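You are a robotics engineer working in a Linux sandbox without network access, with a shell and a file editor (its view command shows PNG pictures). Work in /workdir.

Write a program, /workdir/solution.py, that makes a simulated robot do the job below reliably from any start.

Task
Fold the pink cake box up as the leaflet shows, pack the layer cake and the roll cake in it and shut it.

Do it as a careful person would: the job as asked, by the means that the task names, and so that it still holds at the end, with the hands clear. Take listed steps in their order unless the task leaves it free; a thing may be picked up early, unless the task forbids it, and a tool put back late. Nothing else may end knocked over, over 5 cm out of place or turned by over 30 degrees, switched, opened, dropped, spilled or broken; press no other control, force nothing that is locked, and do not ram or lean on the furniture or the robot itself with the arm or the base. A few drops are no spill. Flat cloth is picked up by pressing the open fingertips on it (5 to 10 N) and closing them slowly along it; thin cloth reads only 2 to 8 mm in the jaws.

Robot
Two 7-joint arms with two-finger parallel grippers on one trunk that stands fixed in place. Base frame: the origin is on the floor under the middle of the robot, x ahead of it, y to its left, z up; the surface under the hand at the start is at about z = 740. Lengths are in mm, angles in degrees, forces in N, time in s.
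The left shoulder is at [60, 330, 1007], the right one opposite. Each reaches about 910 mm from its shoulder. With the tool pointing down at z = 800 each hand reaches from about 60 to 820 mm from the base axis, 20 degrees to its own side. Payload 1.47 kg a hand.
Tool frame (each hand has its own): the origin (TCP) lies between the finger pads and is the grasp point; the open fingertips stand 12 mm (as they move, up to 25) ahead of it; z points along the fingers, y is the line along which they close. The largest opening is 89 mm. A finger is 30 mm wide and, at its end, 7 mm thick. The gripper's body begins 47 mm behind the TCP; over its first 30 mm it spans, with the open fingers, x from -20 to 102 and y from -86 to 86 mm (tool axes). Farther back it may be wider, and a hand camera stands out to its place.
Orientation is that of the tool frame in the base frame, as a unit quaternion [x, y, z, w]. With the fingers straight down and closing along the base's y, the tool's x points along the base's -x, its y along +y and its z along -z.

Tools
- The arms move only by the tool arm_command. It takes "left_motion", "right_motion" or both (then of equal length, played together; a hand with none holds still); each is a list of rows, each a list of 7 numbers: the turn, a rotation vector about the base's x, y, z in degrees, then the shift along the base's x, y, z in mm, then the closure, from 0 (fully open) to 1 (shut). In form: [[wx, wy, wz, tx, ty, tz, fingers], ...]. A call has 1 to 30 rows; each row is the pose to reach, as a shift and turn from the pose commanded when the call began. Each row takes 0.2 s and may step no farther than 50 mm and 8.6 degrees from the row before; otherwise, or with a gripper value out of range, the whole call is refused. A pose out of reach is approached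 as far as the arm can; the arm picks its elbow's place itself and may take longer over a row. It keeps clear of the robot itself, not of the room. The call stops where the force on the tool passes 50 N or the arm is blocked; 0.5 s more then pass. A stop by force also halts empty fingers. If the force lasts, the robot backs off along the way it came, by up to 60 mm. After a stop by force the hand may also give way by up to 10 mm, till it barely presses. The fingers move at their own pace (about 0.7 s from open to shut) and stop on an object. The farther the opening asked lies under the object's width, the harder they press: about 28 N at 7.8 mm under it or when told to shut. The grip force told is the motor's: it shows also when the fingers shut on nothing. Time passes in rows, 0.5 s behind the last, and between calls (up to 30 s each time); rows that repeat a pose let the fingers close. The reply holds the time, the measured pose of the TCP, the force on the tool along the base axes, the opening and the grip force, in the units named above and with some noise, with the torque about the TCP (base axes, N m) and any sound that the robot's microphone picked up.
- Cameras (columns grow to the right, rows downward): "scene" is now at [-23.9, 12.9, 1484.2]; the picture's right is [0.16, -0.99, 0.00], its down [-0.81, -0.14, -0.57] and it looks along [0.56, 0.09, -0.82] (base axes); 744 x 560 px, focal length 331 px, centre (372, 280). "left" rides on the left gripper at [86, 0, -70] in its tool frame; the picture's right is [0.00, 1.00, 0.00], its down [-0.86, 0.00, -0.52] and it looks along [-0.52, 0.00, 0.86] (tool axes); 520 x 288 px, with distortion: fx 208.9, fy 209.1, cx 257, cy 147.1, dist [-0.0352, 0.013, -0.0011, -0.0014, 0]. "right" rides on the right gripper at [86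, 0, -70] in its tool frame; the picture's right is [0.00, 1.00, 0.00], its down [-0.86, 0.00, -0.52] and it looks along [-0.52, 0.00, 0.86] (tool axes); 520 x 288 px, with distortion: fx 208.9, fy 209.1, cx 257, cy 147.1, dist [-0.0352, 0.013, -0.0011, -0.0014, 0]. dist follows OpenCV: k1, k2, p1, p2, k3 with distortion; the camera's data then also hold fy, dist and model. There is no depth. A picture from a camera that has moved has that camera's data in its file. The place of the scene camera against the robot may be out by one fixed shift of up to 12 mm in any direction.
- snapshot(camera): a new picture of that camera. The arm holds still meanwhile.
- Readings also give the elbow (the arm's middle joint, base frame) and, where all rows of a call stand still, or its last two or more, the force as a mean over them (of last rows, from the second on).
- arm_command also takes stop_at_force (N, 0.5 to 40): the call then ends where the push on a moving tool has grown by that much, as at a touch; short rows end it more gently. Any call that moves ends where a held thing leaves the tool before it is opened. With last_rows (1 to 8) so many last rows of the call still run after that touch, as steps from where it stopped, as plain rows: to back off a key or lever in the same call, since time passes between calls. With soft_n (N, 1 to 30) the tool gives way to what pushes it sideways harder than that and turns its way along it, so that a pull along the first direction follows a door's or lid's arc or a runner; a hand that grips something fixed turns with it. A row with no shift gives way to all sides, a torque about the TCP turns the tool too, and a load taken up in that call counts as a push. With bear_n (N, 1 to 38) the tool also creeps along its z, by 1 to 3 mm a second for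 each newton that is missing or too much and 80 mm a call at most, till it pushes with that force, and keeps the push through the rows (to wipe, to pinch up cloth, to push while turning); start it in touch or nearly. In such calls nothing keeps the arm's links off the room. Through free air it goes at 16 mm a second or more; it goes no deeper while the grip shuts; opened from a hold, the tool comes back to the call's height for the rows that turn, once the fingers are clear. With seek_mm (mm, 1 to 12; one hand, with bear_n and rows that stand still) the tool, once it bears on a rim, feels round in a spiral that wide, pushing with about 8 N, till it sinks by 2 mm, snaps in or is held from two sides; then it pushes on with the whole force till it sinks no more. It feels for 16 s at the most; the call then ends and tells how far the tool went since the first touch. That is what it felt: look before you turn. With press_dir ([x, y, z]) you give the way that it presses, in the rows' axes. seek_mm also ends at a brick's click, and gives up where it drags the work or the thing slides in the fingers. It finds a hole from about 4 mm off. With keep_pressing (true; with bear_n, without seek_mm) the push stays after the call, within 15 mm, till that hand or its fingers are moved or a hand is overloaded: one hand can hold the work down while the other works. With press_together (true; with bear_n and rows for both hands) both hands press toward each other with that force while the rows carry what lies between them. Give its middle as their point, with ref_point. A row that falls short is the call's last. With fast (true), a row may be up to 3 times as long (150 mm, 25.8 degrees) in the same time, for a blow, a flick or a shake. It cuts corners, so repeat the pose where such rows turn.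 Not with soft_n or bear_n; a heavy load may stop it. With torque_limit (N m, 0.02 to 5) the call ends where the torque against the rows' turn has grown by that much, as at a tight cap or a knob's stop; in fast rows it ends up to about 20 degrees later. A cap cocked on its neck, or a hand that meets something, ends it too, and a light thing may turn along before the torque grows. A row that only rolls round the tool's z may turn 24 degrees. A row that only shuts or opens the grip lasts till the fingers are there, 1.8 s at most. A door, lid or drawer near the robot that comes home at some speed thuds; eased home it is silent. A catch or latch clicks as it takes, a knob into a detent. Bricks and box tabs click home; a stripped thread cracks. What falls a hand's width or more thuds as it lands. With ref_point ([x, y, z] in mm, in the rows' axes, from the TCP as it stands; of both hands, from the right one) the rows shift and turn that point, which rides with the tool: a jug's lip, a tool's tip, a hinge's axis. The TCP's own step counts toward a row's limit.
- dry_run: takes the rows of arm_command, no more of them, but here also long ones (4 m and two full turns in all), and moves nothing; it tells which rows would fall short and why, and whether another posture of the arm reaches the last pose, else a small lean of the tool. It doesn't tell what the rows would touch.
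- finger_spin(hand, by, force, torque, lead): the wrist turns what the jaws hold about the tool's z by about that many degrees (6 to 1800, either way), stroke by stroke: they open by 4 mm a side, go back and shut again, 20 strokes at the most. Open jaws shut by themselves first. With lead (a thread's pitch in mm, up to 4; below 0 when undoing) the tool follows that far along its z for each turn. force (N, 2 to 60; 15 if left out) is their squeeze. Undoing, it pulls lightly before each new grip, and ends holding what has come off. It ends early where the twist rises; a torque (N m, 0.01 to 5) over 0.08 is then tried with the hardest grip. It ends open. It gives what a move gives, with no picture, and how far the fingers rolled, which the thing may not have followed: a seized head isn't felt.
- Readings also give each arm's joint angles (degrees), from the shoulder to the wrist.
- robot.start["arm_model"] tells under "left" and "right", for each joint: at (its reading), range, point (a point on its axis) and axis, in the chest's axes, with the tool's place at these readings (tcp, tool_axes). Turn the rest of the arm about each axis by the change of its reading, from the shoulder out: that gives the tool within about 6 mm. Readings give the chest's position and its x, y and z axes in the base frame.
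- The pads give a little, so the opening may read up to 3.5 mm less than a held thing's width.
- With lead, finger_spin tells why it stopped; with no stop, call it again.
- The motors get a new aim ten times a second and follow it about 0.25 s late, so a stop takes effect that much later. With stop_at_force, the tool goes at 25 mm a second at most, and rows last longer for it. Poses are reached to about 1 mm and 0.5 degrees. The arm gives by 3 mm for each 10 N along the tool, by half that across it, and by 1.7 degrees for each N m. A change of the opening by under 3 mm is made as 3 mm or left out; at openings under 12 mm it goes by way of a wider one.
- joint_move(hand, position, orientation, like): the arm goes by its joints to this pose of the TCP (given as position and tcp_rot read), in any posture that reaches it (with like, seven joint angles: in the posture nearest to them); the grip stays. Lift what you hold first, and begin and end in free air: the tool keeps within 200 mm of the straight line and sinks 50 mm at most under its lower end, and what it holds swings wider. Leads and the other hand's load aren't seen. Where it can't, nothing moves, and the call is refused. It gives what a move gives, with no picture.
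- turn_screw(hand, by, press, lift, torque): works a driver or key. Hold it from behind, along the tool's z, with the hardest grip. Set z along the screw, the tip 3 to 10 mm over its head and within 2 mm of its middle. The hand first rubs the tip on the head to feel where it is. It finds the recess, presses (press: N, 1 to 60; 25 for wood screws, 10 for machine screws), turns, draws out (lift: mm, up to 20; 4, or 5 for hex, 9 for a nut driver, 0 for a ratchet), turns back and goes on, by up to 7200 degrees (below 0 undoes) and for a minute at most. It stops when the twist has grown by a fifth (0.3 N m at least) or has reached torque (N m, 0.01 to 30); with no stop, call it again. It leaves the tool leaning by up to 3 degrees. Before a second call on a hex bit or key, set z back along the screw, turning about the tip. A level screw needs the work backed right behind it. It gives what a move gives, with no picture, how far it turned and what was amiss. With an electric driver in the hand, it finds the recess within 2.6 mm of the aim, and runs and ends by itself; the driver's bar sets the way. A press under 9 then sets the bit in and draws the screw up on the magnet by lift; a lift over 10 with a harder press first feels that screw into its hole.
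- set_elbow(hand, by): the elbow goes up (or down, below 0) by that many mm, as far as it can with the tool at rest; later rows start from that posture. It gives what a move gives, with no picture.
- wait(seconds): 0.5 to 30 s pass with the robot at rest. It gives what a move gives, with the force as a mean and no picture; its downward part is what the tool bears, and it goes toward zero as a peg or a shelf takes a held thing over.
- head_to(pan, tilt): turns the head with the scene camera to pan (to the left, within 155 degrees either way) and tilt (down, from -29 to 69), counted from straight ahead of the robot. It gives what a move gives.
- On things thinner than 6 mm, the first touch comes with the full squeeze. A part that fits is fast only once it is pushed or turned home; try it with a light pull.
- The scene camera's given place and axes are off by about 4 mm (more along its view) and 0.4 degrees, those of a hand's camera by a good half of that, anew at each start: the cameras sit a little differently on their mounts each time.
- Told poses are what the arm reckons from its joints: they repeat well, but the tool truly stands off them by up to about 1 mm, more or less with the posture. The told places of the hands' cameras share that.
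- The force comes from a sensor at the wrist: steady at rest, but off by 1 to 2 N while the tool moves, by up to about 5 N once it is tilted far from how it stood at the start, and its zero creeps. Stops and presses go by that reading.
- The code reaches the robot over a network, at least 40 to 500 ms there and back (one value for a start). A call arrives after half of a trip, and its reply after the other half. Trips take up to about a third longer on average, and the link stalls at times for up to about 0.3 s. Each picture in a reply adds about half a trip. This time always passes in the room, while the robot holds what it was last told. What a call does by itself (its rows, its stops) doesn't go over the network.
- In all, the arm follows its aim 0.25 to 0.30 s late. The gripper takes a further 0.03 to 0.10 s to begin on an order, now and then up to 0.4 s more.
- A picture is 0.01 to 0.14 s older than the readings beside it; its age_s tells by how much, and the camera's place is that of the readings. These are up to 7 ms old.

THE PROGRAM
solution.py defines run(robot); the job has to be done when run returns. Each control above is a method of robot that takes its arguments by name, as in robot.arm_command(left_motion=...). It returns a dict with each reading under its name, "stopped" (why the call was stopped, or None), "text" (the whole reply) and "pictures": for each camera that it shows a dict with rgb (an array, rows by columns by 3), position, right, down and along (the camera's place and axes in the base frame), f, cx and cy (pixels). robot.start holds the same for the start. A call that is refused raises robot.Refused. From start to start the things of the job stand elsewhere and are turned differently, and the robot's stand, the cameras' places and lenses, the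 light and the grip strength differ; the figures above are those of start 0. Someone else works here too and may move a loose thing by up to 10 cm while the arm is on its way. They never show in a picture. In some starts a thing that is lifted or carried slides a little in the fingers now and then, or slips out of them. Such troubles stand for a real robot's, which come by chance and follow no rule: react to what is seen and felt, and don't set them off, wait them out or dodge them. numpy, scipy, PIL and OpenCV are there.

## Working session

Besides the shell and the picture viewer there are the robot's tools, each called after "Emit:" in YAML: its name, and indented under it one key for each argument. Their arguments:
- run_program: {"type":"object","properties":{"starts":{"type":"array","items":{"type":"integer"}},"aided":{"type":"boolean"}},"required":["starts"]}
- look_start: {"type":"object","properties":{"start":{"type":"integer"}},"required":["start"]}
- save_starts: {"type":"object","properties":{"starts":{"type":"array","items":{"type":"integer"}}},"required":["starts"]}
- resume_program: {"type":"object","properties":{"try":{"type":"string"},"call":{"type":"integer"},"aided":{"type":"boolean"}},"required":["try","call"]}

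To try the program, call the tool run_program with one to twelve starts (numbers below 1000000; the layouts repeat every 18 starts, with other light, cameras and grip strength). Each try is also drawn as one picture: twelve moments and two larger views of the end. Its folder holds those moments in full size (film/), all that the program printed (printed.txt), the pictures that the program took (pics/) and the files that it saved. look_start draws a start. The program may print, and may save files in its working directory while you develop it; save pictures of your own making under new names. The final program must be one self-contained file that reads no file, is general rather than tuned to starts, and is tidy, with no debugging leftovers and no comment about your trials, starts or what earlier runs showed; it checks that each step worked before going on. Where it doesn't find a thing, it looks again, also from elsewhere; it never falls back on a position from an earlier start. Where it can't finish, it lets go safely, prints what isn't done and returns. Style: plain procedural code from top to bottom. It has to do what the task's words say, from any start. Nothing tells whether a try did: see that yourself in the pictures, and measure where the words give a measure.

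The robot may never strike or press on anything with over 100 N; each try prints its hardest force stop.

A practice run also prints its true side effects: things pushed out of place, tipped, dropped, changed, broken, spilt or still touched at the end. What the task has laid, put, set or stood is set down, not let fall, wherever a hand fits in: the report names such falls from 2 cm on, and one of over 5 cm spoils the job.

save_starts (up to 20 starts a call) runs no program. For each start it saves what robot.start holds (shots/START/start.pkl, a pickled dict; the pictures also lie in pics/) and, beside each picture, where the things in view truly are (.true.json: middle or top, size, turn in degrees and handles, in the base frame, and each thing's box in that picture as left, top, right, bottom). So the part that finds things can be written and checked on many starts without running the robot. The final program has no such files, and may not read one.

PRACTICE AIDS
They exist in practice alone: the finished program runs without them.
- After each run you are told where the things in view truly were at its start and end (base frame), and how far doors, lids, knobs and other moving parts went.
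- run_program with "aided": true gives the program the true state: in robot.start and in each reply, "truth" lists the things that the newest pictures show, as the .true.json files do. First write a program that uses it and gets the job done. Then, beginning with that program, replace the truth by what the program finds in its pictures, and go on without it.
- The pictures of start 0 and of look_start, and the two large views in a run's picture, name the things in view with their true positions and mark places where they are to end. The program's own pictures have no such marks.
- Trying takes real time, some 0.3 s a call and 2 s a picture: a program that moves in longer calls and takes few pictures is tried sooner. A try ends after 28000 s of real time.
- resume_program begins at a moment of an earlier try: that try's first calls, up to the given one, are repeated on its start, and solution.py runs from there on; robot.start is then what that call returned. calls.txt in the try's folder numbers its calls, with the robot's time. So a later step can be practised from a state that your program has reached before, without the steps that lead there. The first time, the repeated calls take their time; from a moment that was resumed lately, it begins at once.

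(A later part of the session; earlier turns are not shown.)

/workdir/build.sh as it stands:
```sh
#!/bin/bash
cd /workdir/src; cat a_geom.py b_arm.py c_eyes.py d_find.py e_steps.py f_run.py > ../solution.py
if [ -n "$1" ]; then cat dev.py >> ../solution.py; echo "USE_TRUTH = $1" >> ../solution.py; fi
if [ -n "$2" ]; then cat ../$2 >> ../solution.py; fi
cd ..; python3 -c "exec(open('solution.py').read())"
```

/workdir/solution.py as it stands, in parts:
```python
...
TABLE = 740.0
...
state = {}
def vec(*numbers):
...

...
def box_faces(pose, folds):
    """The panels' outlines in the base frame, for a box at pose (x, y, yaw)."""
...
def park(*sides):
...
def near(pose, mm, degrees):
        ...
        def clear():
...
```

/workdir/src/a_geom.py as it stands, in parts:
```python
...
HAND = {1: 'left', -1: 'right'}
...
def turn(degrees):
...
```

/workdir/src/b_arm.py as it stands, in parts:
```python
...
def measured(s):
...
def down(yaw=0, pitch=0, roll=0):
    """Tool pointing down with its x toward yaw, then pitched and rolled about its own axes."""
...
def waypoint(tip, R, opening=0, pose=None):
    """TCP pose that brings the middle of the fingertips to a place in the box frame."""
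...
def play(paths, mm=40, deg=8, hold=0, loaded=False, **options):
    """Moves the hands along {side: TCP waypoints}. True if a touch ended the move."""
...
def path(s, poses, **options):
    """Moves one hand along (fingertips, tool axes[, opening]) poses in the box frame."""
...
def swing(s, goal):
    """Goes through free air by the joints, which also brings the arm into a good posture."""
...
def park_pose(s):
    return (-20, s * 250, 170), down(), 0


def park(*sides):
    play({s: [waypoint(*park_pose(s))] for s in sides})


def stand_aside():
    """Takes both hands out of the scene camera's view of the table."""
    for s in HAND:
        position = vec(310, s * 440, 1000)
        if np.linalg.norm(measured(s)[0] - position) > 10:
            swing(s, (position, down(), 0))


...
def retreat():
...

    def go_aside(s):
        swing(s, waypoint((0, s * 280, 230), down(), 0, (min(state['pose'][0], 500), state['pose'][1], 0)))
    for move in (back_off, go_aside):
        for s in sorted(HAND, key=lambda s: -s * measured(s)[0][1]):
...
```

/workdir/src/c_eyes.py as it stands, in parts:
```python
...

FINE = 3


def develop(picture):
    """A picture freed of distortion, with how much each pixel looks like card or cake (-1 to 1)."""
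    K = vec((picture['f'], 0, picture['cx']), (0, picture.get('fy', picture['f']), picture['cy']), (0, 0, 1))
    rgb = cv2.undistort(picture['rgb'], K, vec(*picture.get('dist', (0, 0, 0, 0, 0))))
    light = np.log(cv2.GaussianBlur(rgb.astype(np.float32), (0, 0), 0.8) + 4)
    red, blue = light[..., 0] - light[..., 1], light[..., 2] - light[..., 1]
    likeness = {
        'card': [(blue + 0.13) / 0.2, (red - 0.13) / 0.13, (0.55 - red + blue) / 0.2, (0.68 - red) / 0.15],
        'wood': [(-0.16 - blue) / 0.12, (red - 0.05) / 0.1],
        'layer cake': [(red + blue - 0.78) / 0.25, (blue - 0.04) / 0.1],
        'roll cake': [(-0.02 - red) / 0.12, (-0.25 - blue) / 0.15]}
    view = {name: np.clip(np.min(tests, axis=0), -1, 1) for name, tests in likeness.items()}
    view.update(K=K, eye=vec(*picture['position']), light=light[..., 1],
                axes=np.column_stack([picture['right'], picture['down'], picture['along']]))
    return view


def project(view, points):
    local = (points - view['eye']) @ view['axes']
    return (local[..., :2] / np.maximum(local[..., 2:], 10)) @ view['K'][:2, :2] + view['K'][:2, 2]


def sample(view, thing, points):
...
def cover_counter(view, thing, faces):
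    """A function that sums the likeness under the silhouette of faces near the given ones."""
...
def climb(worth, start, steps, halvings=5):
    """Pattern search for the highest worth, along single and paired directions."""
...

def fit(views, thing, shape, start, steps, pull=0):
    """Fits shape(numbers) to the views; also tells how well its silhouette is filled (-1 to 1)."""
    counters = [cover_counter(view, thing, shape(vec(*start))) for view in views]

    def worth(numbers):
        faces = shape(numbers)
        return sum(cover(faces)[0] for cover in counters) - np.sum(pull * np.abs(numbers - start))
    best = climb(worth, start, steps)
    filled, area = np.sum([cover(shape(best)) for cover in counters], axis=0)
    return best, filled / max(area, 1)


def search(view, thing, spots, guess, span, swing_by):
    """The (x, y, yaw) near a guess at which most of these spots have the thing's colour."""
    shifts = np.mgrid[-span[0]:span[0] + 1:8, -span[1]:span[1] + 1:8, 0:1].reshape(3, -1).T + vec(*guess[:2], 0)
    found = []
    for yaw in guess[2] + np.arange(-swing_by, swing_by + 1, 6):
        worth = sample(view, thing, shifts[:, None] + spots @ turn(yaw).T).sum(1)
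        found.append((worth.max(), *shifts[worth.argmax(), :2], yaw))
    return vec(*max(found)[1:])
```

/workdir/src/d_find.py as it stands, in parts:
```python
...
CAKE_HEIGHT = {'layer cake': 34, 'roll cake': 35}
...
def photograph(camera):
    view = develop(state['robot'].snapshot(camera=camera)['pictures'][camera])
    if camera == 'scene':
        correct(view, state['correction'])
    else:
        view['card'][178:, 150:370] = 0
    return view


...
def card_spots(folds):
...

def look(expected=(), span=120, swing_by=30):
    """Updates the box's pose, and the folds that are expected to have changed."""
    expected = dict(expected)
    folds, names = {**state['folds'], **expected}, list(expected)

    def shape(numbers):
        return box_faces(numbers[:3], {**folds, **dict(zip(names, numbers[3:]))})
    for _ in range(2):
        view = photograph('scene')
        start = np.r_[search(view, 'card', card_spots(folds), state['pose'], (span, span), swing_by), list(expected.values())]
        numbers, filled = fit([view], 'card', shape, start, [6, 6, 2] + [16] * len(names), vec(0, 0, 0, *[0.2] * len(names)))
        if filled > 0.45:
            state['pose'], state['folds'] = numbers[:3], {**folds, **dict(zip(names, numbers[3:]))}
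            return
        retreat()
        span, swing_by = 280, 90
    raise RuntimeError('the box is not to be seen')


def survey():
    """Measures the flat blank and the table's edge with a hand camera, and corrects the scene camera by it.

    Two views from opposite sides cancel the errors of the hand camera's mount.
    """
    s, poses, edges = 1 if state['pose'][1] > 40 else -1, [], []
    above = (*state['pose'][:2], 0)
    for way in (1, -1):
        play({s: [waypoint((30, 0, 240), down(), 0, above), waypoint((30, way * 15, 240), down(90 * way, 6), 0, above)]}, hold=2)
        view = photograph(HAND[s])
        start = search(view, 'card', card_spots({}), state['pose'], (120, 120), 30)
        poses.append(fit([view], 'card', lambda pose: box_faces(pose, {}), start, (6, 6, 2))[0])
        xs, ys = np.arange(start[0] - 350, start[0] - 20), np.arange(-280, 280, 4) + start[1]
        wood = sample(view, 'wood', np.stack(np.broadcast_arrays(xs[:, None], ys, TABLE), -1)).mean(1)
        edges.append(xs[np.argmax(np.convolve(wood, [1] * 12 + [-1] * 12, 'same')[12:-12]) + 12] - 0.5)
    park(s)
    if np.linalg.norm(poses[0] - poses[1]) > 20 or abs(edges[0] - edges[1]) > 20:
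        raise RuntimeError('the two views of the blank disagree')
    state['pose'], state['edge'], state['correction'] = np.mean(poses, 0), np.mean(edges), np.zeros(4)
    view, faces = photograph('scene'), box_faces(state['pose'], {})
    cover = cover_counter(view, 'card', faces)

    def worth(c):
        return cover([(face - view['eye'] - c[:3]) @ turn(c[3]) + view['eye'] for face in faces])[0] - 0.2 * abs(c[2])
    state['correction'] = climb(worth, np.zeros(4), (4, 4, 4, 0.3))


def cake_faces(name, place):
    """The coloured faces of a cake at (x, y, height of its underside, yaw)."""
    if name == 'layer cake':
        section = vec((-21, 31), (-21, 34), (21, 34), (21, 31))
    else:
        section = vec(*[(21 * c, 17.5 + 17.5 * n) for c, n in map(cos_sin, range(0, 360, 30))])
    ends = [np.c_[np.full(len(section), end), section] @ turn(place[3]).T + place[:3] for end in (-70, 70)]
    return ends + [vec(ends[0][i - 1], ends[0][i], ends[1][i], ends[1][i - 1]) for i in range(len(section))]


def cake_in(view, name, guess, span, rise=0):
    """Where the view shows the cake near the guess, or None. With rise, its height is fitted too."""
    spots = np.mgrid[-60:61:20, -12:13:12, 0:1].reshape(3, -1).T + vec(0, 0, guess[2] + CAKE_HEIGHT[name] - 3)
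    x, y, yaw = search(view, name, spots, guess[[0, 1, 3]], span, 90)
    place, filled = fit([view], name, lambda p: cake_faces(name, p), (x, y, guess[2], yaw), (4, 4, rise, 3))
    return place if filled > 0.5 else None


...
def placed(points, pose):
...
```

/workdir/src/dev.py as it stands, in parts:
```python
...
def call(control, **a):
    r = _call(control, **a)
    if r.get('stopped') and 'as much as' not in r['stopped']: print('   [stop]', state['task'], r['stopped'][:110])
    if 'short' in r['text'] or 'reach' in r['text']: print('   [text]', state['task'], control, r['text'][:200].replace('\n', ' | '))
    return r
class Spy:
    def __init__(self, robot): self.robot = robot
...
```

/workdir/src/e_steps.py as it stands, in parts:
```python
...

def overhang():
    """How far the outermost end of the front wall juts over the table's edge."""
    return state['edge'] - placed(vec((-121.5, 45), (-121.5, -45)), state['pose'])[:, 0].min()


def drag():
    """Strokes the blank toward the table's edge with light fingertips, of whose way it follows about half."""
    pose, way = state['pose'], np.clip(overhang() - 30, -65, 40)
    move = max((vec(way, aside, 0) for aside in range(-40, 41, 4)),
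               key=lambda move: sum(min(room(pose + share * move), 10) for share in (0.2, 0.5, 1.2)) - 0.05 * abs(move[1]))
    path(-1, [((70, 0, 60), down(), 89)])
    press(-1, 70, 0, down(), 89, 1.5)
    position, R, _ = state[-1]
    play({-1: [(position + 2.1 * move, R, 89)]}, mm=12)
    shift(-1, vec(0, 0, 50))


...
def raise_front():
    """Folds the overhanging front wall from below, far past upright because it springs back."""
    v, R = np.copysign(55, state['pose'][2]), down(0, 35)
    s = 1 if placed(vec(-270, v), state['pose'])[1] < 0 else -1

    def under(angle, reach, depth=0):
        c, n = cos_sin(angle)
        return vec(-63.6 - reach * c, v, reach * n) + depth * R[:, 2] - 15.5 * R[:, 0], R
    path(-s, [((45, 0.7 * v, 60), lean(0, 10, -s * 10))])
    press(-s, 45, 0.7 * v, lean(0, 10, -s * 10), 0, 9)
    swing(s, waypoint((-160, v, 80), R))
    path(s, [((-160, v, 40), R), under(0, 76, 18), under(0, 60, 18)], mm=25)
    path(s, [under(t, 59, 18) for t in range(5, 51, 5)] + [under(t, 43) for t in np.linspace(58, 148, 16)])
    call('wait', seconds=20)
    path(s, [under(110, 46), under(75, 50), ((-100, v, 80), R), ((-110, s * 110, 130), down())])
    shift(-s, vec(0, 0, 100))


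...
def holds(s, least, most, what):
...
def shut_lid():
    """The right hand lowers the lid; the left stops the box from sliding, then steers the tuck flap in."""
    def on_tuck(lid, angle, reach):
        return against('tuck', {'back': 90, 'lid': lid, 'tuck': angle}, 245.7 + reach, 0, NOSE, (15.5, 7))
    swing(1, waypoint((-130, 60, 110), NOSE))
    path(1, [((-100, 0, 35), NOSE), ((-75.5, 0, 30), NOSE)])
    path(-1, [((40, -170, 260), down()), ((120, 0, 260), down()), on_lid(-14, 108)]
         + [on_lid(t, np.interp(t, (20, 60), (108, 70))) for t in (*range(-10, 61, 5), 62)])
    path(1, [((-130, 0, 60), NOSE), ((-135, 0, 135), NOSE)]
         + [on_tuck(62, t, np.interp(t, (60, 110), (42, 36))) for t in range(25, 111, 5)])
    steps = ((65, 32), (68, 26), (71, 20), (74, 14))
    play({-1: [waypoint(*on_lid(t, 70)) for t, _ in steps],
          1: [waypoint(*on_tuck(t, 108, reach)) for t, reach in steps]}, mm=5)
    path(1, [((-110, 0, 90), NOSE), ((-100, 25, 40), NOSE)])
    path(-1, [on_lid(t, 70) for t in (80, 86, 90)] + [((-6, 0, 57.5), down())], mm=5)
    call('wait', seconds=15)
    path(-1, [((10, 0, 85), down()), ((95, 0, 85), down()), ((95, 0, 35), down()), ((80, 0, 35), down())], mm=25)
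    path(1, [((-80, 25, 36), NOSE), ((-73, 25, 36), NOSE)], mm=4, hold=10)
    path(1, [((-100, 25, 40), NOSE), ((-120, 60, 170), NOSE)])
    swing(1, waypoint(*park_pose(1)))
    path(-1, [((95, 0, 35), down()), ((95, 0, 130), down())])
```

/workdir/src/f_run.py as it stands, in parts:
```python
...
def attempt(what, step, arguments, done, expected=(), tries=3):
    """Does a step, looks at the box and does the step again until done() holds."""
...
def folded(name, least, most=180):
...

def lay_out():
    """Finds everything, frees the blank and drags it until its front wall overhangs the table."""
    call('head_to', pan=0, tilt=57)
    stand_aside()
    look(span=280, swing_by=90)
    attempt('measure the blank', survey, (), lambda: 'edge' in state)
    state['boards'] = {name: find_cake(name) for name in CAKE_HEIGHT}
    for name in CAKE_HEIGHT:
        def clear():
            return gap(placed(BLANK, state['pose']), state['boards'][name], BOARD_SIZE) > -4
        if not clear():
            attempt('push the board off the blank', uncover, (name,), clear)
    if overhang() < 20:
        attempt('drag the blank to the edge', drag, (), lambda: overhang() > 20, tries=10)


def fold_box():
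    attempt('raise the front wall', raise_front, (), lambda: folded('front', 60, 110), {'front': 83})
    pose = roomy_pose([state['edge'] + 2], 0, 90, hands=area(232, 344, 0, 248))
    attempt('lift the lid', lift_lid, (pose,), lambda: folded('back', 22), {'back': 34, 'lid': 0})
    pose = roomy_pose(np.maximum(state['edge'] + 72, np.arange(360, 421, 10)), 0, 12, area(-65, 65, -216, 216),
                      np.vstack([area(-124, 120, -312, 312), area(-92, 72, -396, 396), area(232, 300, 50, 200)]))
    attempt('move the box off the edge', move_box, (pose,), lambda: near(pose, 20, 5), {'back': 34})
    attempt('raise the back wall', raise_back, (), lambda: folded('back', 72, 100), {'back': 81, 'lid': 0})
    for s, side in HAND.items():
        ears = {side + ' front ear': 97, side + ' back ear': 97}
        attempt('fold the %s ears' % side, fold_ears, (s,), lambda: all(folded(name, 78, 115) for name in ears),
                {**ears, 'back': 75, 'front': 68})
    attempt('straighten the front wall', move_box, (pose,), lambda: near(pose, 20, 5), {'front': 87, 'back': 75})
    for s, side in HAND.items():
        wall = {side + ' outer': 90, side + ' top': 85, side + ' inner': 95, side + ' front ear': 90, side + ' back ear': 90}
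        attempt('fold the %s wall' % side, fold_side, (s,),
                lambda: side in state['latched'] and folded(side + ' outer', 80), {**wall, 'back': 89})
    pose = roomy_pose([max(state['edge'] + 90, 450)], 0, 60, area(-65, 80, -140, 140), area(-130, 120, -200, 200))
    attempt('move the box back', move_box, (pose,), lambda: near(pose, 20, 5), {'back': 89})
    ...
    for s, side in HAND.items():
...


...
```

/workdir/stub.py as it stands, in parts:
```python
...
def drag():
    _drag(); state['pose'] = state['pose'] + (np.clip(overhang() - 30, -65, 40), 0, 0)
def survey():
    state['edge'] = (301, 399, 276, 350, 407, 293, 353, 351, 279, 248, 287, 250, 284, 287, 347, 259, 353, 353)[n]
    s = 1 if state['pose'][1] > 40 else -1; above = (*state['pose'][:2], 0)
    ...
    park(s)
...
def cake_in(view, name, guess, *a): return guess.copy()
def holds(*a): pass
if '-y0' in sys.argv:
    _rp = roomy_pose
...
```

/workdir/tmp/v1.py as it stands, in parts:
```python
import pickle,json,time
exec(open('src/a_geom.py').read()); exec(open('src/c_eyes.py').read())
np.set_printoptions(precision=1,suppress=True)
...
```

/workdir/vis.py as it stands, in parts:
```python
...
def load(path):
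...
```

```bash
cd /workdir && python3 - <<'E'
p='src/c_eyes.py'; s=open(p).read()
i=s.index('FINE = 3'); j=s.index('def project')
s=s[:i]+'''FINE = 3
WOOD = vec(0.26, -0.36)


def develop(picture):
    """A picture freed of distortion and colour cast, with how much each pixel looks like each thing (-1 to 1)."""
    K = vec((picture['f'], 0, picture['cx']), (0, picture.get('fy', picture['f']), picture['cy']), (0, 0, 1))
    rgb = cv2.undistort(picture['rgb'], K, vec(*picture.get('dist', (0, 0, 0, 0, 0))))
    light = np.log(cv2.GaussianBlur(rgb.astype(np.float32), (0, 0), 0.8) + 4)
    hues, wood = light[..., ::2] - light[..., 1:2], WOOD
    for _ in range(4):
        alike = hues[::3, ::3][np.linalg.norm(hues[::3, ::3] - wood, axis=2) < 0.17]
        wood = np.median(alike, axis=0) if len(alike) > 400 else wood
    red, blue = np.moveaxis(np.float32(hues + WOOD - wood), 2, 0)
    likeness = {
        'card': [(blue + 0.145) / 0.2, (red - 0.13) / 0.13, (0.55 - red + blue) / 0.2, (0.68 - red) / 0.15],
        'wood': [(-0.18 - blue) / 0.12, (red - 0.08) / 0.1],
        'layer cake': [(red + blue - 0.78) / 0.25, (blue - 0.04) / 0.1],
        'roll cake': [(-0.02 - red) / 0.12, (-0.25 - blue) / 0.15]}
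    view = {name: np.clip(np.min(tests, axis=0), -1, 1) for name, tests in likeness.items()}
    view.update(K=K, eye=vec(*picture['position']), axes=np.column_stack([picture['right'], picture['down'], picture['along']]))
    return view


'''+s[j:]
open(p,'w').write(s)
p='src/d_find.py'; s=open(p).read()
s=s.replace('''def survey():''','''def table_edge(view, near):
    """The x of the table's front edge, where the wood ends."""
    xs, ys = np.arange(150, near[0] + 100), near[1] + np.arange(-280, 280, 4)
    points = np.stack(np.broadcast_arrays(xs[:, None], ys, TABLE), -1)
    wood = np.where(sample(view, 'card', points) > -0.5, 0, sample(view, 'wood', points))
    return xs[np.argmin(np.cumsum(wood.sum(1)))] + 0.5


def survey():''')
i=s.index("        xs, ys = np.arange(start[0] - 350"); j=s.index("    park(s)\n")
s=s[:i]+"        edges.append(table_edge(view, start))\n"+s[j:]
open(p,'w').write(s)
E
./build.sh False; cat > tmp/off.py <<'E'
import pickle,json,glob,sys,time
exec(open('/workdir/solution.py').read().split('# ---- practice')[0])
np.set_printoptions(precision=1, suppress=True, linewidth=200)
def load_run(run):
    L=pickle.load(open(f'/workdir/runs/{run}/log.pkl','rb'))
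    files=[f for f in sorted(glob.glob(f'/workdir/runs/{run}/pics/*.png')) if '/000_' not in f]
    for l,f in zip(L,files): l['file']=f
    return L
def picture(l):
    p=json.load(open(l['file'][:-4]+'.json')); p['rgb']=cv2.imread(l['file'])[...,::-1].copy(); return p
class Fake:
    Refused=KeyError
    def __init__(s,l): s.l=l
    def snapshot(s,camera): return dict(pictures={camera:picture(s.l)})
def restore(l):
    state.clear(); state.update(pickle.loads(pickle.dumps(l['state']))); state['robot']=Fake(l)
E
cat > tmp/t1.py <<'E'
exec(open('/workdir/tmp/off.py').read())
print(list(json.load(open(load_run('047_start2')[1]['file'][:-4]+'.json'))))
for n in range(18):
    out=[]
    for m in (n,n+18):
        st=pickle.load(open(f'shots/{m}/start.pkl','rb'))
        for cam in ('left','right'):
            v=develop(st['pictures'][cam]); v['wood'][178:,:]=0; out.append(table_edge(v,v['eye']-(100,0,0)))
    print(n,out)
for run in ('046_start1','046_start7','046_start9','047_start2','047_start7','047_start9'):
    for l in load_run(run):
        if l['camera']!='scene' and l['task'].startswith('meas'):
            restore(l); v=photograph(l['camera']); t=l['true']['pose']
            p,f=fit([v],'card',lambda p: box_faces(p,{}),t+(3,3,1),(6,6,2))
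            print(run,table_edge(v,t),p-t,round(f,2))
E
python3 tmp/t1.py
```

```text
['position', 'right', 'down', 'along', 'f', 'cx', 'cy', 'fy', 'dist', 'model', 'age_s']
0 [np.float64(150.5), np.float64(150.5), np.float64(221.5), np.float64(299.5)]
1 [np.float64(266.5), np.float64(268.5), np.float64(150.5), np.float64(268.5)]
2 [np.float64(150.5), np.float64(150.5), np.float64(150.5), np.float64(150.5)]
3 [np.float64(224.5), np.float64(150.5), np.float64(225.5), np.float64(150.5)]
4 [np.float64(353.5), np.float64(267.5), np.float64(265.5), np.float64(267.5)]
5 [np.float64(150.5), np.float64(286.5), np.float64(150.5), np.float64(298.5)]
6 [np.float64(150.5), np.float64(345.5), np.float64(299.5), np.float64(354.5)]
7 [np.float64(267.5), np.float64(150.5), np.float64(330.5), np.float64(150.5)]
8 [np.float64(286.5), np.float64(267.5), np.float64(150.5), np.float64(150.5)]
9 [np.float64(150.5), np.float64(150.5), np.float64(150.5), np.float64(150.5)]
10 [np.float64(150.5), np.float64(265.5), np.float64(150.5), np.float64(150.5)]
11 [np.float64(150.5), np.float64(150.5), np.float64(150.5), np.float64(150.5)]
12 [np.float64(150.5), np.float64(150.5), np.float64(150.5), np.float64(150.5)]
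13 [np.float64(150.5), np.float64(150.5), np.float64(150.5), np.float64(150.5)]
14 [np.float64(150.5), np.float64(350.5), np.float64(347.5), np.float64(311.5)]
15 [np.float64(150.5), np.float64(150.5), np.float64(150.5), np.float64(150.5)]
16 [np.float64(150.5), np.float64(313.5), np.float64(209.5), np.float64(150.5)]
17 [np.float64(349.5), np.float64(150.5), np.float64(243.5), np.float64(150.5)]
046_start1 395.5 [ 0.4  2.4 -0.4] 0.73
046_start1 396.5 [ 0.8  0.2 -0.1] 0.92
046_start1 404.5 [ 3.4  3.2 -0.4] 0.97
046_start1 403.5 [ 3.4  3.4 -0.5] 0.97
046_start1 395.5 [-0.6  4.1  0. ] 0.98
046_start1 375.5 [ 0.4  1.9 -0.2] 0.75
046_start1 533.5 [ 0.  -0.6  0.1] 0.9
046_start7 348.5 [0.8 2.4 0.2] 0.7
046_start7 352.5 [ 2.4 -1.7  0.2] 0.93
046_start7 347.5 [0.8 2.2 0.1] 0.79
046_start7 500.5 [ 1.9 -2.4  0.1] 0.92
046_start7 348.5 [0.8 0.8 0.6] 0.79
046_start7 496.5 [ 1.9 -2.6  0.4] 0.91
046_start9 243.5 [ 0.  -0.9  0.2] 0.56
046_start9 245.5 [-0.4 -1.5  0. ] 0.78
046_start9 245.5 [-2.1 -5.6  0.1] 0.66
046_start9 248.5 [ 1.9 -2.8  0. ] 0.91
047_start2 252.5 [ 0.8 -1.1  0.6] 0.9
047_start2 246.5 [ 1.1 -1.5  0.9] 0.81
047_start7 348.5 [0.4 1.1 0.5] 0.67
047_start7 352.5 [ 2.2 -1.9  0.4] 0.93
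047_start9 242.5 [-0.4 -0.4  0.2] 0.55
047_start9 245.5 [ 0.  -1.7  0.1] 0.78
```

```bash
cd /workdir && cat > tmp/t2.py <<'E'
exec(open('/workdir/tmp/off.py').read())
ims=[]
def add(p):
    v=develop(p); a=np.dstack([v['wood']*0,(v['wood']+1)*127,(v['card']+1)*127]).astype(np.uint8); ims.append(np.vstack([p['rgb'][...,::-1],a]))
for run,k in (('047_start9',1),('046_start1',4),('047_start7',1)):
    add(picture(load_run(run)[k]))
st=pickle.load(open('shots/12/start.pkl','rb')); add(st['pictures']['left']); add(st['pictures']['right'])
st=pickle.load(open('shots/1/start.pkl','rb')); add(st['pictures']['right'])
cv2.imwrite('tmp/m.png',cv2.resize(np.vstack([np.hstack(ims[:3]),np.hstack(ims[3:])]),None,fx=.85,fy=.85))
E
python3 tmp/t2.py
```

```text
(no output)
```

View /workdir/tmp/m.png

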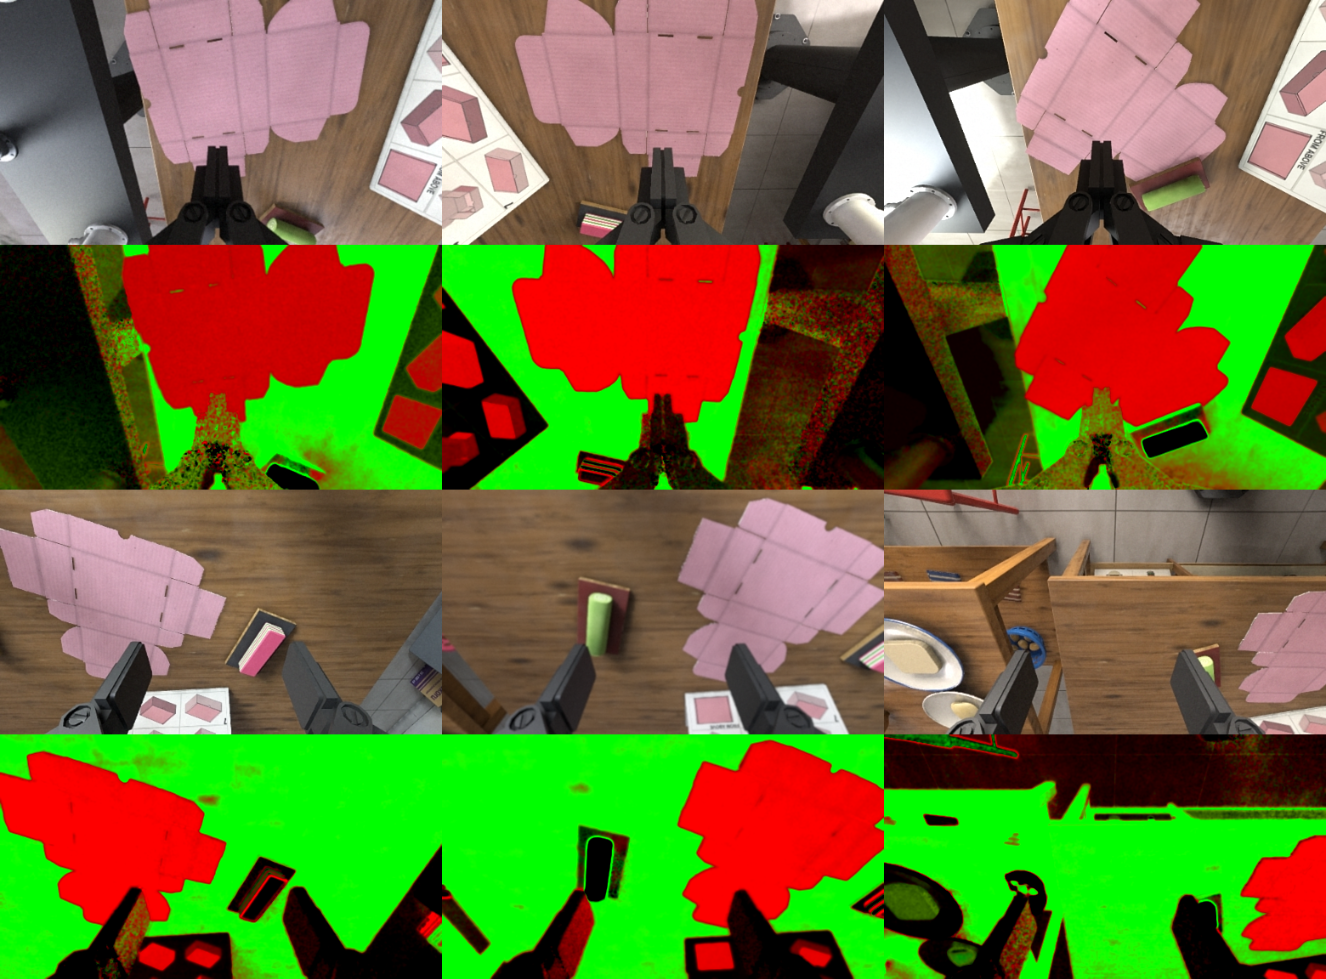

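```bash
cd /workdir && python3 - <<'E'
p='src/c_eyes.py'; s=open(p).read()
s=s.replace("""        'card': [(blue + 0.145) / 0.2, (red - 0.13) / 0.13, (0.55 - red + blue) / 0.2, (0.68 - red) / 0.15],
        'wood': [(-0.18 - blue) / 0.12, (red - 0.08) / 0.1],""","""        'card': [(blue + 0.13) / 0.2, (red + 0.6 * blue - 0.12) / 0.1, (0.55 - red + blue) / 0.2, (0.68 - red) / 0.15, lit],
        'wood': [(-0.22 - blue) / 0.1, (red - 0.12) / 0.08, lit],""")
s=s.replace("""    likeness = {""","""    lit = (light[..., 0] - 3.8) / 0.3
    likeness = {""")
open(p,'w').write(s)
p='src/d_find.py'; s=open(p).read()
s=s.replace("""        view['card'][178:, 150:370] = 0
""","""        for thing in ('card', 'wood'):
            view[thing][165:, 225:295] = view[thing][225:, 190:330] = view[thing][250:] = 0
""")
s=s.replace("np.arange(150, near[0] + 100)","np.arange(180, near[0] - 40)")
i=s.index('def look('); j=s.index('def table_edge')
s=s[:i]+'''def box_in(view, expected, span=120, swing_by=30):
    """The box's pose and folds in a view, and how well it fills its silhouette.

    The named folds are tried both as expected and as they were before.
    """
    names, found = list(expected), []

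    def folds(numbers):
        return {**state['folds'], **dict(zip(names, numbers[3:]))}

    def shape(numbers):
        return box_faces(numbers[:3], folds(numbers))

    def refine(start):
        return fit(view, 'card', shape, start, [6, 6, 2] + [16] * len(names), vec(0, 0, 0, *[0.2] * len(names)))
    for angles in {tuple(expected.values()), tuple(state['folds'].get(name, 0) for name in names)}:
        spots = card_spots(folds((0, 0, 0, *angles)))
        found.append(refine(np.r_[search(view, 'card', spots, state['pose'], (span, span), swing_by), angles]))
    numbers, worth, filled = max(found, key=lambda result: result[1])
    return numbers[:3], folds(numbers), filled


def look(expected=(), span=120, swing_by=30):
    """Updates the box's pose, and the folds that are expected to have changed."""
    for _ in range(2):
        pose, folds, filled = box_in(photograph('scene'), dict(expected), span, swing_by)
        if filled > 0.45:
            state['pose'], state['folds'] = pose, folds
            return
        stand_aside()
        span, swing_by = 280, 90
    raise RuntimeError('the box is not to be seen')


'''+s[j:]
s=s.replace("""        start = search(view, 'card', card_spots({}), state['pose'], (120, 120), 30)
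        poses.append(fit([view], 'card', lambda pose: box_faces(pose, {}), start, (6, 6, 2))[0])
        edges.append(table_edge(view, start))
""","""        poses.append(box_in(view, {})[0])
        edges.append(table_edge(view, poses[-1]))
""")
s=s.replace("place, filled = fit([view], name,","place, _, filled = fit(view, name,")
open(p,'w').write(s)
p='src/c_eyes.py'; s=open(p).read()
i=s.index('def fit('); j=s.index('def search')
s=s[:i]+'''def fit(view, thing, shape, start, steps, pull=0):
    """Fits shape(numbers) to the view; also tells the likeness under its silhouette, summed and as a mean."""
    cover = cover_counter(view, thing, shape(vec(*start)))
    best = climb(lambda numbers: cover(shape(numbers))[0] - np.sum(pull * np.abs(numbers - start)), start, steps)
    worth, pixels = cover(shape(best))
    return best, worth, worth / max(pixels, 1)


'''+s[j:]
open(p,'w').write(s)
E
./build.sh False; cat > tmp/t1.py <<'E'
exec(open('/workdir/tmp/off.py').read())
for run in ('046_start1','046_start7','046_start9','047_start2','047_start7','047_start9'):
    out=[]
    for l in load_run(run):
        if l['camera']!='scene' and l['task'].startswith('meas'):
            restore(l); v=photograph(l['camera']); t=l['true']['pose']
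            p,_,f=box_in(v,{})
            out.append('%s %s %.2f'%(table_edge(v,t),p-t,f))
    print(run,' | '.join(out))
E
python3 tmp/t1.py; cat > tmp/t3.py <<'E'
exec(open('/workdir/tmp/off.py').read())
def short(k): return ''.join(w[0] for w in k.split()).upper() if ' ' in k else k
for run in sys.argv[1:]:
  for i,l in enumerate(load_run(run)):
    if l['camera']=='scene' and (l.get('expected') or (i>25 and 'pack' in l['task'])):
        restore(l); t0=time.time(); e=l.get('expected',{}); p,f,fill=box_in(photograph('scene'),e)
        print(i,l['task'][:20],p-l['true']['pose'],'%.2f %.1fs'%(fill,time.time()-t0),' '.join('%s=%.0f/%.0f'%(short(n),l['true']['folds'].get(n,np.nan),f[n]) for n in e))
E
python3 tmp/t3.py 047_start7 047_start9
```

```text
046_start1 400.5 [-0.2  2.6 -0.4] 0.66 | 399.5 [ 0.1  1.5 -0.2] 0.84 | 408.5 [ 3.5  3.4 -0.4] 0.90 | 408.5 [ 3.5  3.  -0.3] 0.91 | 398.5 [-1.1  4.5  0.1] 0.95 | 401.5 [-0.2  2.1 -0.3] 0.67 | 398.5 [ 0.8 -1.1  0.2] 0.82
046_start7 354.5 [0.6 1.5 0.4] 0.65 | 352.5 [ 2.6 -1.8  0.4] 0.90 | 352.5 [0.  1.1 0.2] 0.77 | 352.5 [ 1.1 -3.1  0.2] 0.89 | 354.5 [0.2 0.9 0.6] 0.75 | 352.5 [ 1.9 -2.6  0.4] 0.87
046_start9 248.5 [-0.1 -0.4 -0.1] 0.48 | 247.5 [-0.1 -1.4  0. ] 0.71 | 180.5 [-0.4 -4.5  0.2] 0.69 | 180.5 [ 2.6 -2.  -0.1] 0.79
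047_start2 256.5 [ 0.5 -1.7  0.6] 0.84 | 251.5 [ 1.2 -0.2  0.8] 0.79
047_start7 353.5 [0.5 1.9 0.2] 0.63 | 352.5 [ 2.4 -1.6  0.2] 0.89
047_start9 248.5 [-0.1 -0.4  0. ] 0.47 | 247.5 [-0.7 -1.   0.1] 0.71
10 raise the front wall [ 2.1 -1.2  0.2] 0.91 0.4s front=86/64
11 lift the lid [0.5 0.2 0.3] 0.83 0.7s back=nan/38 lid=nan/-2
12 move the box off the [ 0.9  0.7 -0.5] 0.82 0.4s back=nan/32
13 raise the back wall [ 1.1  0.5 -0.5] 0.76 0.6s back=nan/81 lid=nan/-2
14 fold the left ears [ 1.1  0.2 -0.4] 0.78 1.0s LFE=98/97 LBE=98/97 back=nan/62 front=nan/68
15 fold the right ears [ 2.2  1.6 -0.2] 0.77 0.9s RFE=98/2 RBE=97/95 back=nan/62 front=nan/60
16 straighten the front [ 1.7  0.7 -0.2] 0.77 0.6s front=nan/68 back=nan/63
17 fold the left wall [ 0.7 -1.2  0.4] 0.70 1.7s LO=90/86 LT=81/85 LI=98/95 LFE=90/90 LBE=90/90 back=nan/91
18 fold the right wall [-0.7 -0.2  0.4] 0.71 1.3s RO=90/86 RT=82/84 RI=97/95 RFE=90/90 RBE=90/90 back=nan/90
19 move the box back [ 0.1 -0.4 -0.1] 0.71 0.5s back=nan/90
20 fold the tuck flap [-1.8  0.4 -0.4] 0.68 0.9s tuck=nan/49 back=nan/87 lid=nan/-1
21 fold the left wing [-0.8 -0.8 -0.9] 0.68 1.2s LW=91/88 back=nan/84 lid=nan/-4
22 fold the right wing [-0.8 -0.3 -0.6] 0.67 0.9s RW=94/94 back=nan/84 lid=nan/-4
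29 pack the layer cake [-0.6 -1.4 -0.2] 0.44 0.2s 
30 pack the layer cake [-0.6 -1.1 -0.6] 0.44 0.2s 
8 raise the front wall [-0.3  0.7 -0.6] 0.78 0.4s front=nan/4
9 raise the front wall [-0.5  0.3 -0.4] 0.78 0.4s front=nan/4
10 raise the front wall [ 0.   0.2 -0.2] 0.78 0.4s front=nan/2
11 lift the lid [-3.6 -0.4 -0.2] 0.79 0.5s back=nan/0 lid=nan/-0
12 lift the lid [-14.6  -2.4  -0.6] 0.74 0.7s back=nan/18 lid=nan/-18
```

```bash
cd /workdir && cat > tmp/t4.py <<'E'
exec(open('/workdir/tmp/off.py').read())
ims=[]
L=load_run(sys.argv[1])
for k in map(int,sys.argv[2:]):
    l=L[k]; restore(l); p=picture(l); v=photograph(l['camera']); name='layer cake' if 'layer' in l['task'] else 'roll cake'
    im=cv2.undistort(p['rgb'],v['K'],vec(*p.get('dist',[0]*5)))[...,::-1].copy()
    for f in cake_faces(name,l['true'][name])[:2]: cv2.polylines(im,[np.int32(project(v,f)*16)],True,(0,255,255),1,shift=4)
    ims.append(np.vstack([im,cv2.cvtColor(np.uint8((v[name]+1)*127),cv2.COLOR_GRAY2BGR)]))
cv2.imwrite('tmp/m.png',np.hstack(ims))
E
python3 tmp/t4.py 047_start7 25 26 28; python3 -c "
import json
for t in json.load(open('/workdir/shots/7/pics/000_scene.true.json'))['things']:
    if 'cake' in t['name'] and 'box' not in t['name']: print(t)"
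```

```text
{'name': 'layer cake', 'centre': [707.0, 318.0, 769.0], 'size': [140.0, 42.0, 34.0], 'yaw': -7.0, 'tilt': 0, 'foot_top_z': [752.0, 786.0], 'box': [218, 222, 248, 265]}
{'name': 'roll cake', 'centre': [695.0, -264.0, 771.0], 'size': [140.0, 42.0, 35.0], 'yaw': -152.0, 'tilt': 1, 'foot_top_z': [752.0, 790.0], 'box': [415, 212, 457, 250]}
```

View /workdir/tmp/m.png

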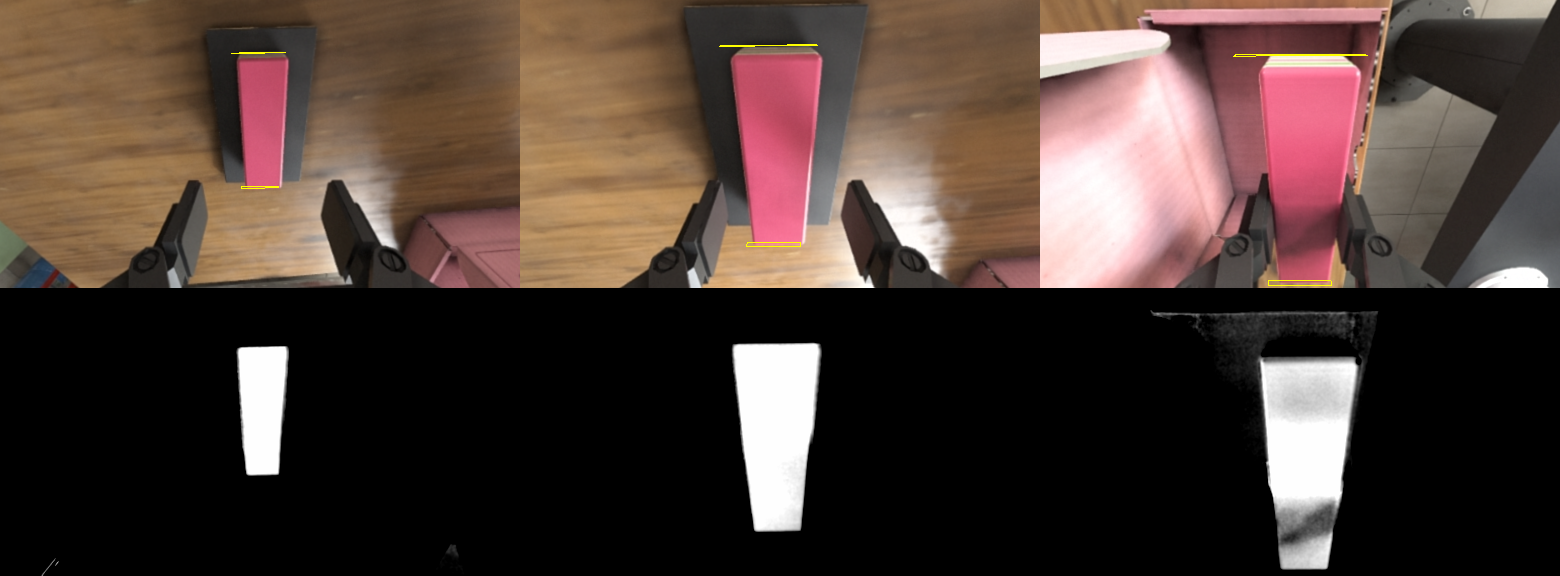

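```bash
cd /workdir && cat > tmp/t5.py <<'E'
exec(open('/workdir/tmp/off.py').read())
def faces(name,q,z):
    L,W=q[3:5]
    if name=='layer cake': sec=vec((-W,31),(-W,34),(W,34),(W,31))
    else: sec=vec(*[(W*c,17.5+17.5*n) for c,n in map(cos_sin,range(0,360,30))])
    ends=[np.c_[np.full(len(sec),e),sec]@turn(q[2]).T+(q[0],q[1],z) for e in (-L,L)]
    return ends+[vec(ends[0][i-1],ends[0][i],ends[1][i],ends[1][i-1]) for i in range(len(sec))]
res={}
for n in range(36):
    st=pickle.load(open(f'shots/{n}/start.pkl','rb'))
    for cam in ('left','right'):
        T={x['name']:x for x in json.load(open(f'shots/{n}/pics/000_{cam}.true.json'))['things']}
        v=develop(st['pictures'][cam])
        for name in CAKE_HEIGHT:
            if name in T:
                t=T[name]; b=t['box']
                if b[3]>165 or b[1]<3 or b[0]<3 or b[2]>516: continue
                q,_,f=fit(v,name,lambda q:faces(name,q,752),(*t['centre'][:2],t['yaw'],70,21),(3,3,2,3,2))
                res.setdefault(name,[]).append([*(q-(*t['centre'][:2],t['yaw'],0,0)),f])
for k,v in res.items(): print(k,len(v),np.median(v,0),np.std(v,0))
L=load_run('047_start7')
for k in (25,26):
    l=L[k]; restore(l); v=photograph('left'); t=l['true']['layer cake']
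    print(fit(v,'layer cake',lambda q:faces('layer cake',q,752),(*t[:2],t[3],70,21),(3,3,2,3,2))[0]-(*t[:2],t[3],0,0))
E
python3 tmp/t5.py
```

```text
Traceback (most recent call last):
  File "/workdir/tmp/t5.py", line 16, in <module>
    t=T[name]; b=t['box']
                 ~^^^^^^^
KeyError: 'box'
```

```bash
cd /workdir && sed -i "s/t=T\[name\]; b=t\['box'\]/t=T[name]; b=t.get('box',[0]*4)/" tmp/t5.py && python3 tmp/t5.py
```

```text
layer cake 3 [ 0.4 -1.5 -0.4 68.9 19.5  0.9] [0.8 2.4 0.4 1.5 0.1 0. ]
[-1.7 -2.2 -0.5 66.5 19.5]
[-0.2 -2.6 -0.6 65.5 18.8]
```

```bash
cd /workdir && python3 - <<'E'
p='src/d_find.py'; s=open(p).read()
s=s.replace("""    The named folds are tried both as expected and as they were before.
""","""    The named folds are tried both as expected and as they were before; the latter must fit clearly better to win.
""")
s=s.replace("""    for angles in {tuple(expected.values()), tuple(state['folds'].get(name, 0) for name in names)}:
        spots = card_spots(folds((0, 0, 0, *angles)))
        found.append(refine(np.r_[search(view, 'card', spots, state['pose'], (span, span), swing_by), angles]))
    numbers, worth, filled = max(found, key=lambda result: result[1])
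""","""    for angles in dict.fromkeys((tuple(expected.values()), tuple(state['folds'].get(name, 0) for name in names))):
        spots = card_spots(folds((0, 0, 0, *angles)))
        found.append(refine(np.r_[search(view, 'card', spots, state['pose'], (span, span), swing_by), angles]))
    numbers, _, filled = found[-1] if found[-1][1] > found[0][1] + 60 else found[0]
""")
s=s.replace("if filled > 0.45:","if filled > 0.3:")
s=s.replace("""        section = vec((-21, 31), (-21, 34), (21, 34), (21, 31))
    else:
        section = vec(""","""        half, section = 67, vec((-19.5, 31), (-19.5, 34), (19.5, 34), (19.5, 31))
    else:
        half, section = 69, vec(""").replace("for end in (-70, 70)]","for end in (-half, half)]")
open(p,'w').write(s)

p='src/b_arm.py'; s=open(p).read()
s=s.replace("""    return (-20, s * 250, 170), down(), 0
""","""    x, y, _ = state['pose']
    return waypoint((max(x - 20, 310), y + s * 250, 170), down(), 0, (0, 0, 0))
""").replace("play({s: [waypoint(*park_pose(s))] for s in sides})","play({s: [park_pose(s)] for s in sides})")
s=s.replace("""    def go_aside(s):
        swing(s, waypoint((0, s * 280, 230), down(), 0, (min(state['pose'][0], 500), state['pose'][1], 0)))
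    for move in (back_off, go_aside):""","""    for move in (back_off, lambda s: swing(s, aside_pose(s))):""")
s=s.replace("""def stand_aside():
    \"\"\"Takes both hands out of the scene camera's view of the table.\"\"\"
    for s in HAND:
        position = vec(310, s * 440, 1000)
        if np.linalg.norm(measured(s)[0] - position) > 10:
            swing(s, (position, down(), 0))
""","""def aside_pose(s):
    return vec(310, s * 440, 1000), down(), 0


def stand_aside():
    \"\"\"Takes both hands out of the scene camera's view of the table.\"\"\"
    for s in HAND:
        if np.linalg.norm(measured(s)[0] - aside_pose(s)[0]) > 10:
            swing(s, aside_pose(s))
""")
open(p,'w').write(s)

p='src/e_steps.py'; s=open(p).read()
s=s.replace("swing(1, waypoint(*park_pose(1)))","swing(1, park_pose(1))")
i=s.index('def overhang'); j=s.index('def drag')
s=s[:i]+'''def overhang(v):
    """How far the front wall juts over the table's edge, all across a finger at v."""
    return state['edge'] - placed(vec((-121.5, v - 8), (-121.5, v + 8)), state['pose'])[:, 0].max()


def lifting_place():
    """The v at which the front wall juts out best for a finger to get under it."""
    return min((-70, -55, -40, -25, 25, 40, 55, 70), key=lambda v: abs(overhang(v) - 24) + 0.05 * abs(abs(v) - 50))


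'''+s[j:]
s=s.replace("np.clip(overhang() - 30, -65, 40)","np.clip(max(overhang(50), overhang(-50)) - 24, -70, 40)").replace("position + 2.1 * move","position + 2 * move")
s=s.replace("v, R = np.copysign(55, state['pose'][2]), down(0, 35)","v, R = lifting_place(), down(0, 35)")
s=s.replace("""    swing(s, waypoint((-160, v, 80), R))
    path(s, [((-160, v, 40), R), under(0, 76, 18), under(0, 60, 18)], mm=25)
""","""    swing(s, waypoint((-150, v, 100), R))
    path(s, [under(0, 65, -30), under(0, 65, 18), under(0, 60, 18)], mm=20)
""")
s=s.replace("0.7 * v","0.6 * v")
open(p,'w').write(s)

p='src/f_run.py'; s=open(p).read()
s=s.replace("""    if overhang() < 20:
        attempt('drag the blank to the edge', drag, (), lambda: overhang() > 20, tries=10)
""","""    if not juts_out():
        attempt('drag the blank to the edge', drag, (), juts_out, tries=10)
""")
s=s.replace("""def lay_out():""","""def juts_out():
    return 17 < overhang(lifting_place()) < max(32, state['edge'] - 215)


def ears_folded(s):
    \"\"\"Seen from the robot an ear lies before other card, so the hand's camera checks from the side.\"\"\"
    names = HAND[s] + ' front ear', HAND[s] + ' back ear'
    state['folds'][names[0]] = 0
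    state['folds'][names[0]] = box_in(photograph(HAND[s]), {names[0]: 97}, 16, 0)[1][names[0]]
    return all(folded(name, 70, 125) for name in names)


def lay_out():""")
s=s.replace("lambda: all(folded(name, 78, 115) for name in ears),","lambda: ears_folded(s),")
open(p,'w').write(s)

p='stub.py'; s=open(p).read()
s=s.replace("(np.clip(overhang() - 30, -65, 40), 0, 0)","(np.clip(max(overhang(50), overhang(-50)) - 24, -65, 40), 0, 0)").replace("(301, 399, 276,","(301, 399, 253,")
s=s.replace("def holds(*a): pass","def holds(*a): pass\ndef box_in(view, e, *a): return state['pose'], {**state['folds'], **e}, 1")
open(p,'w').write(s)

p='src/dev.py'; s=open(p).read()
s=s.replace("""    if 'short' in r['text'] or 'reach' in r['text']: print('   [text]', state['task'], control, r['text'][:200].replace('\\n', ' | '))
""","""    if 'short' in r['text']: print('   [short]', state['task'], control, [re.findall(r'[^\\n]*short[^\\n]*', r['text'])[0][:230]], [np.round(r[h + '_position']).tolist() for h in HAND.values() if h + '_motion' in a])
""")
s+='''_ears = ears_folded
def ears_folded(s):
    ok = _ears(s); print('      front ear by hand %.0f' % state['folds'][HAND[s] + ' front ear']); return ok
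'''
open(p,'w').write(s)
E
./build.sh False; for n in 2 9 7 11 15 12; do echo -n "== $n "; python3 stub.py $n -r | grep -v '^6..\.' | grep -v "margin [0-9]" | sed 's/The box is.*//' | tr -s '\n' | paste -sd'\n'; done
```

```text
== 2 [355.  98.] [255.   0.] [380.   0.] [450.   0.] 
== 9 [351. 116.] [250.   0.] [370.   0.] [450.   6.] 
== 7 [452. -22.] [353.   0.] [423.   0.] [450.   0.] 
== 11 [351. -61.] [252. -54.] [380.   0.] [450.  -6.] 
== 15 [362. -30.] [261.   0.] [360.   0.] [450.   0.] 
== 12 [389. 118.] [286.   0.] [360.   6.] [450.   0.] 
```

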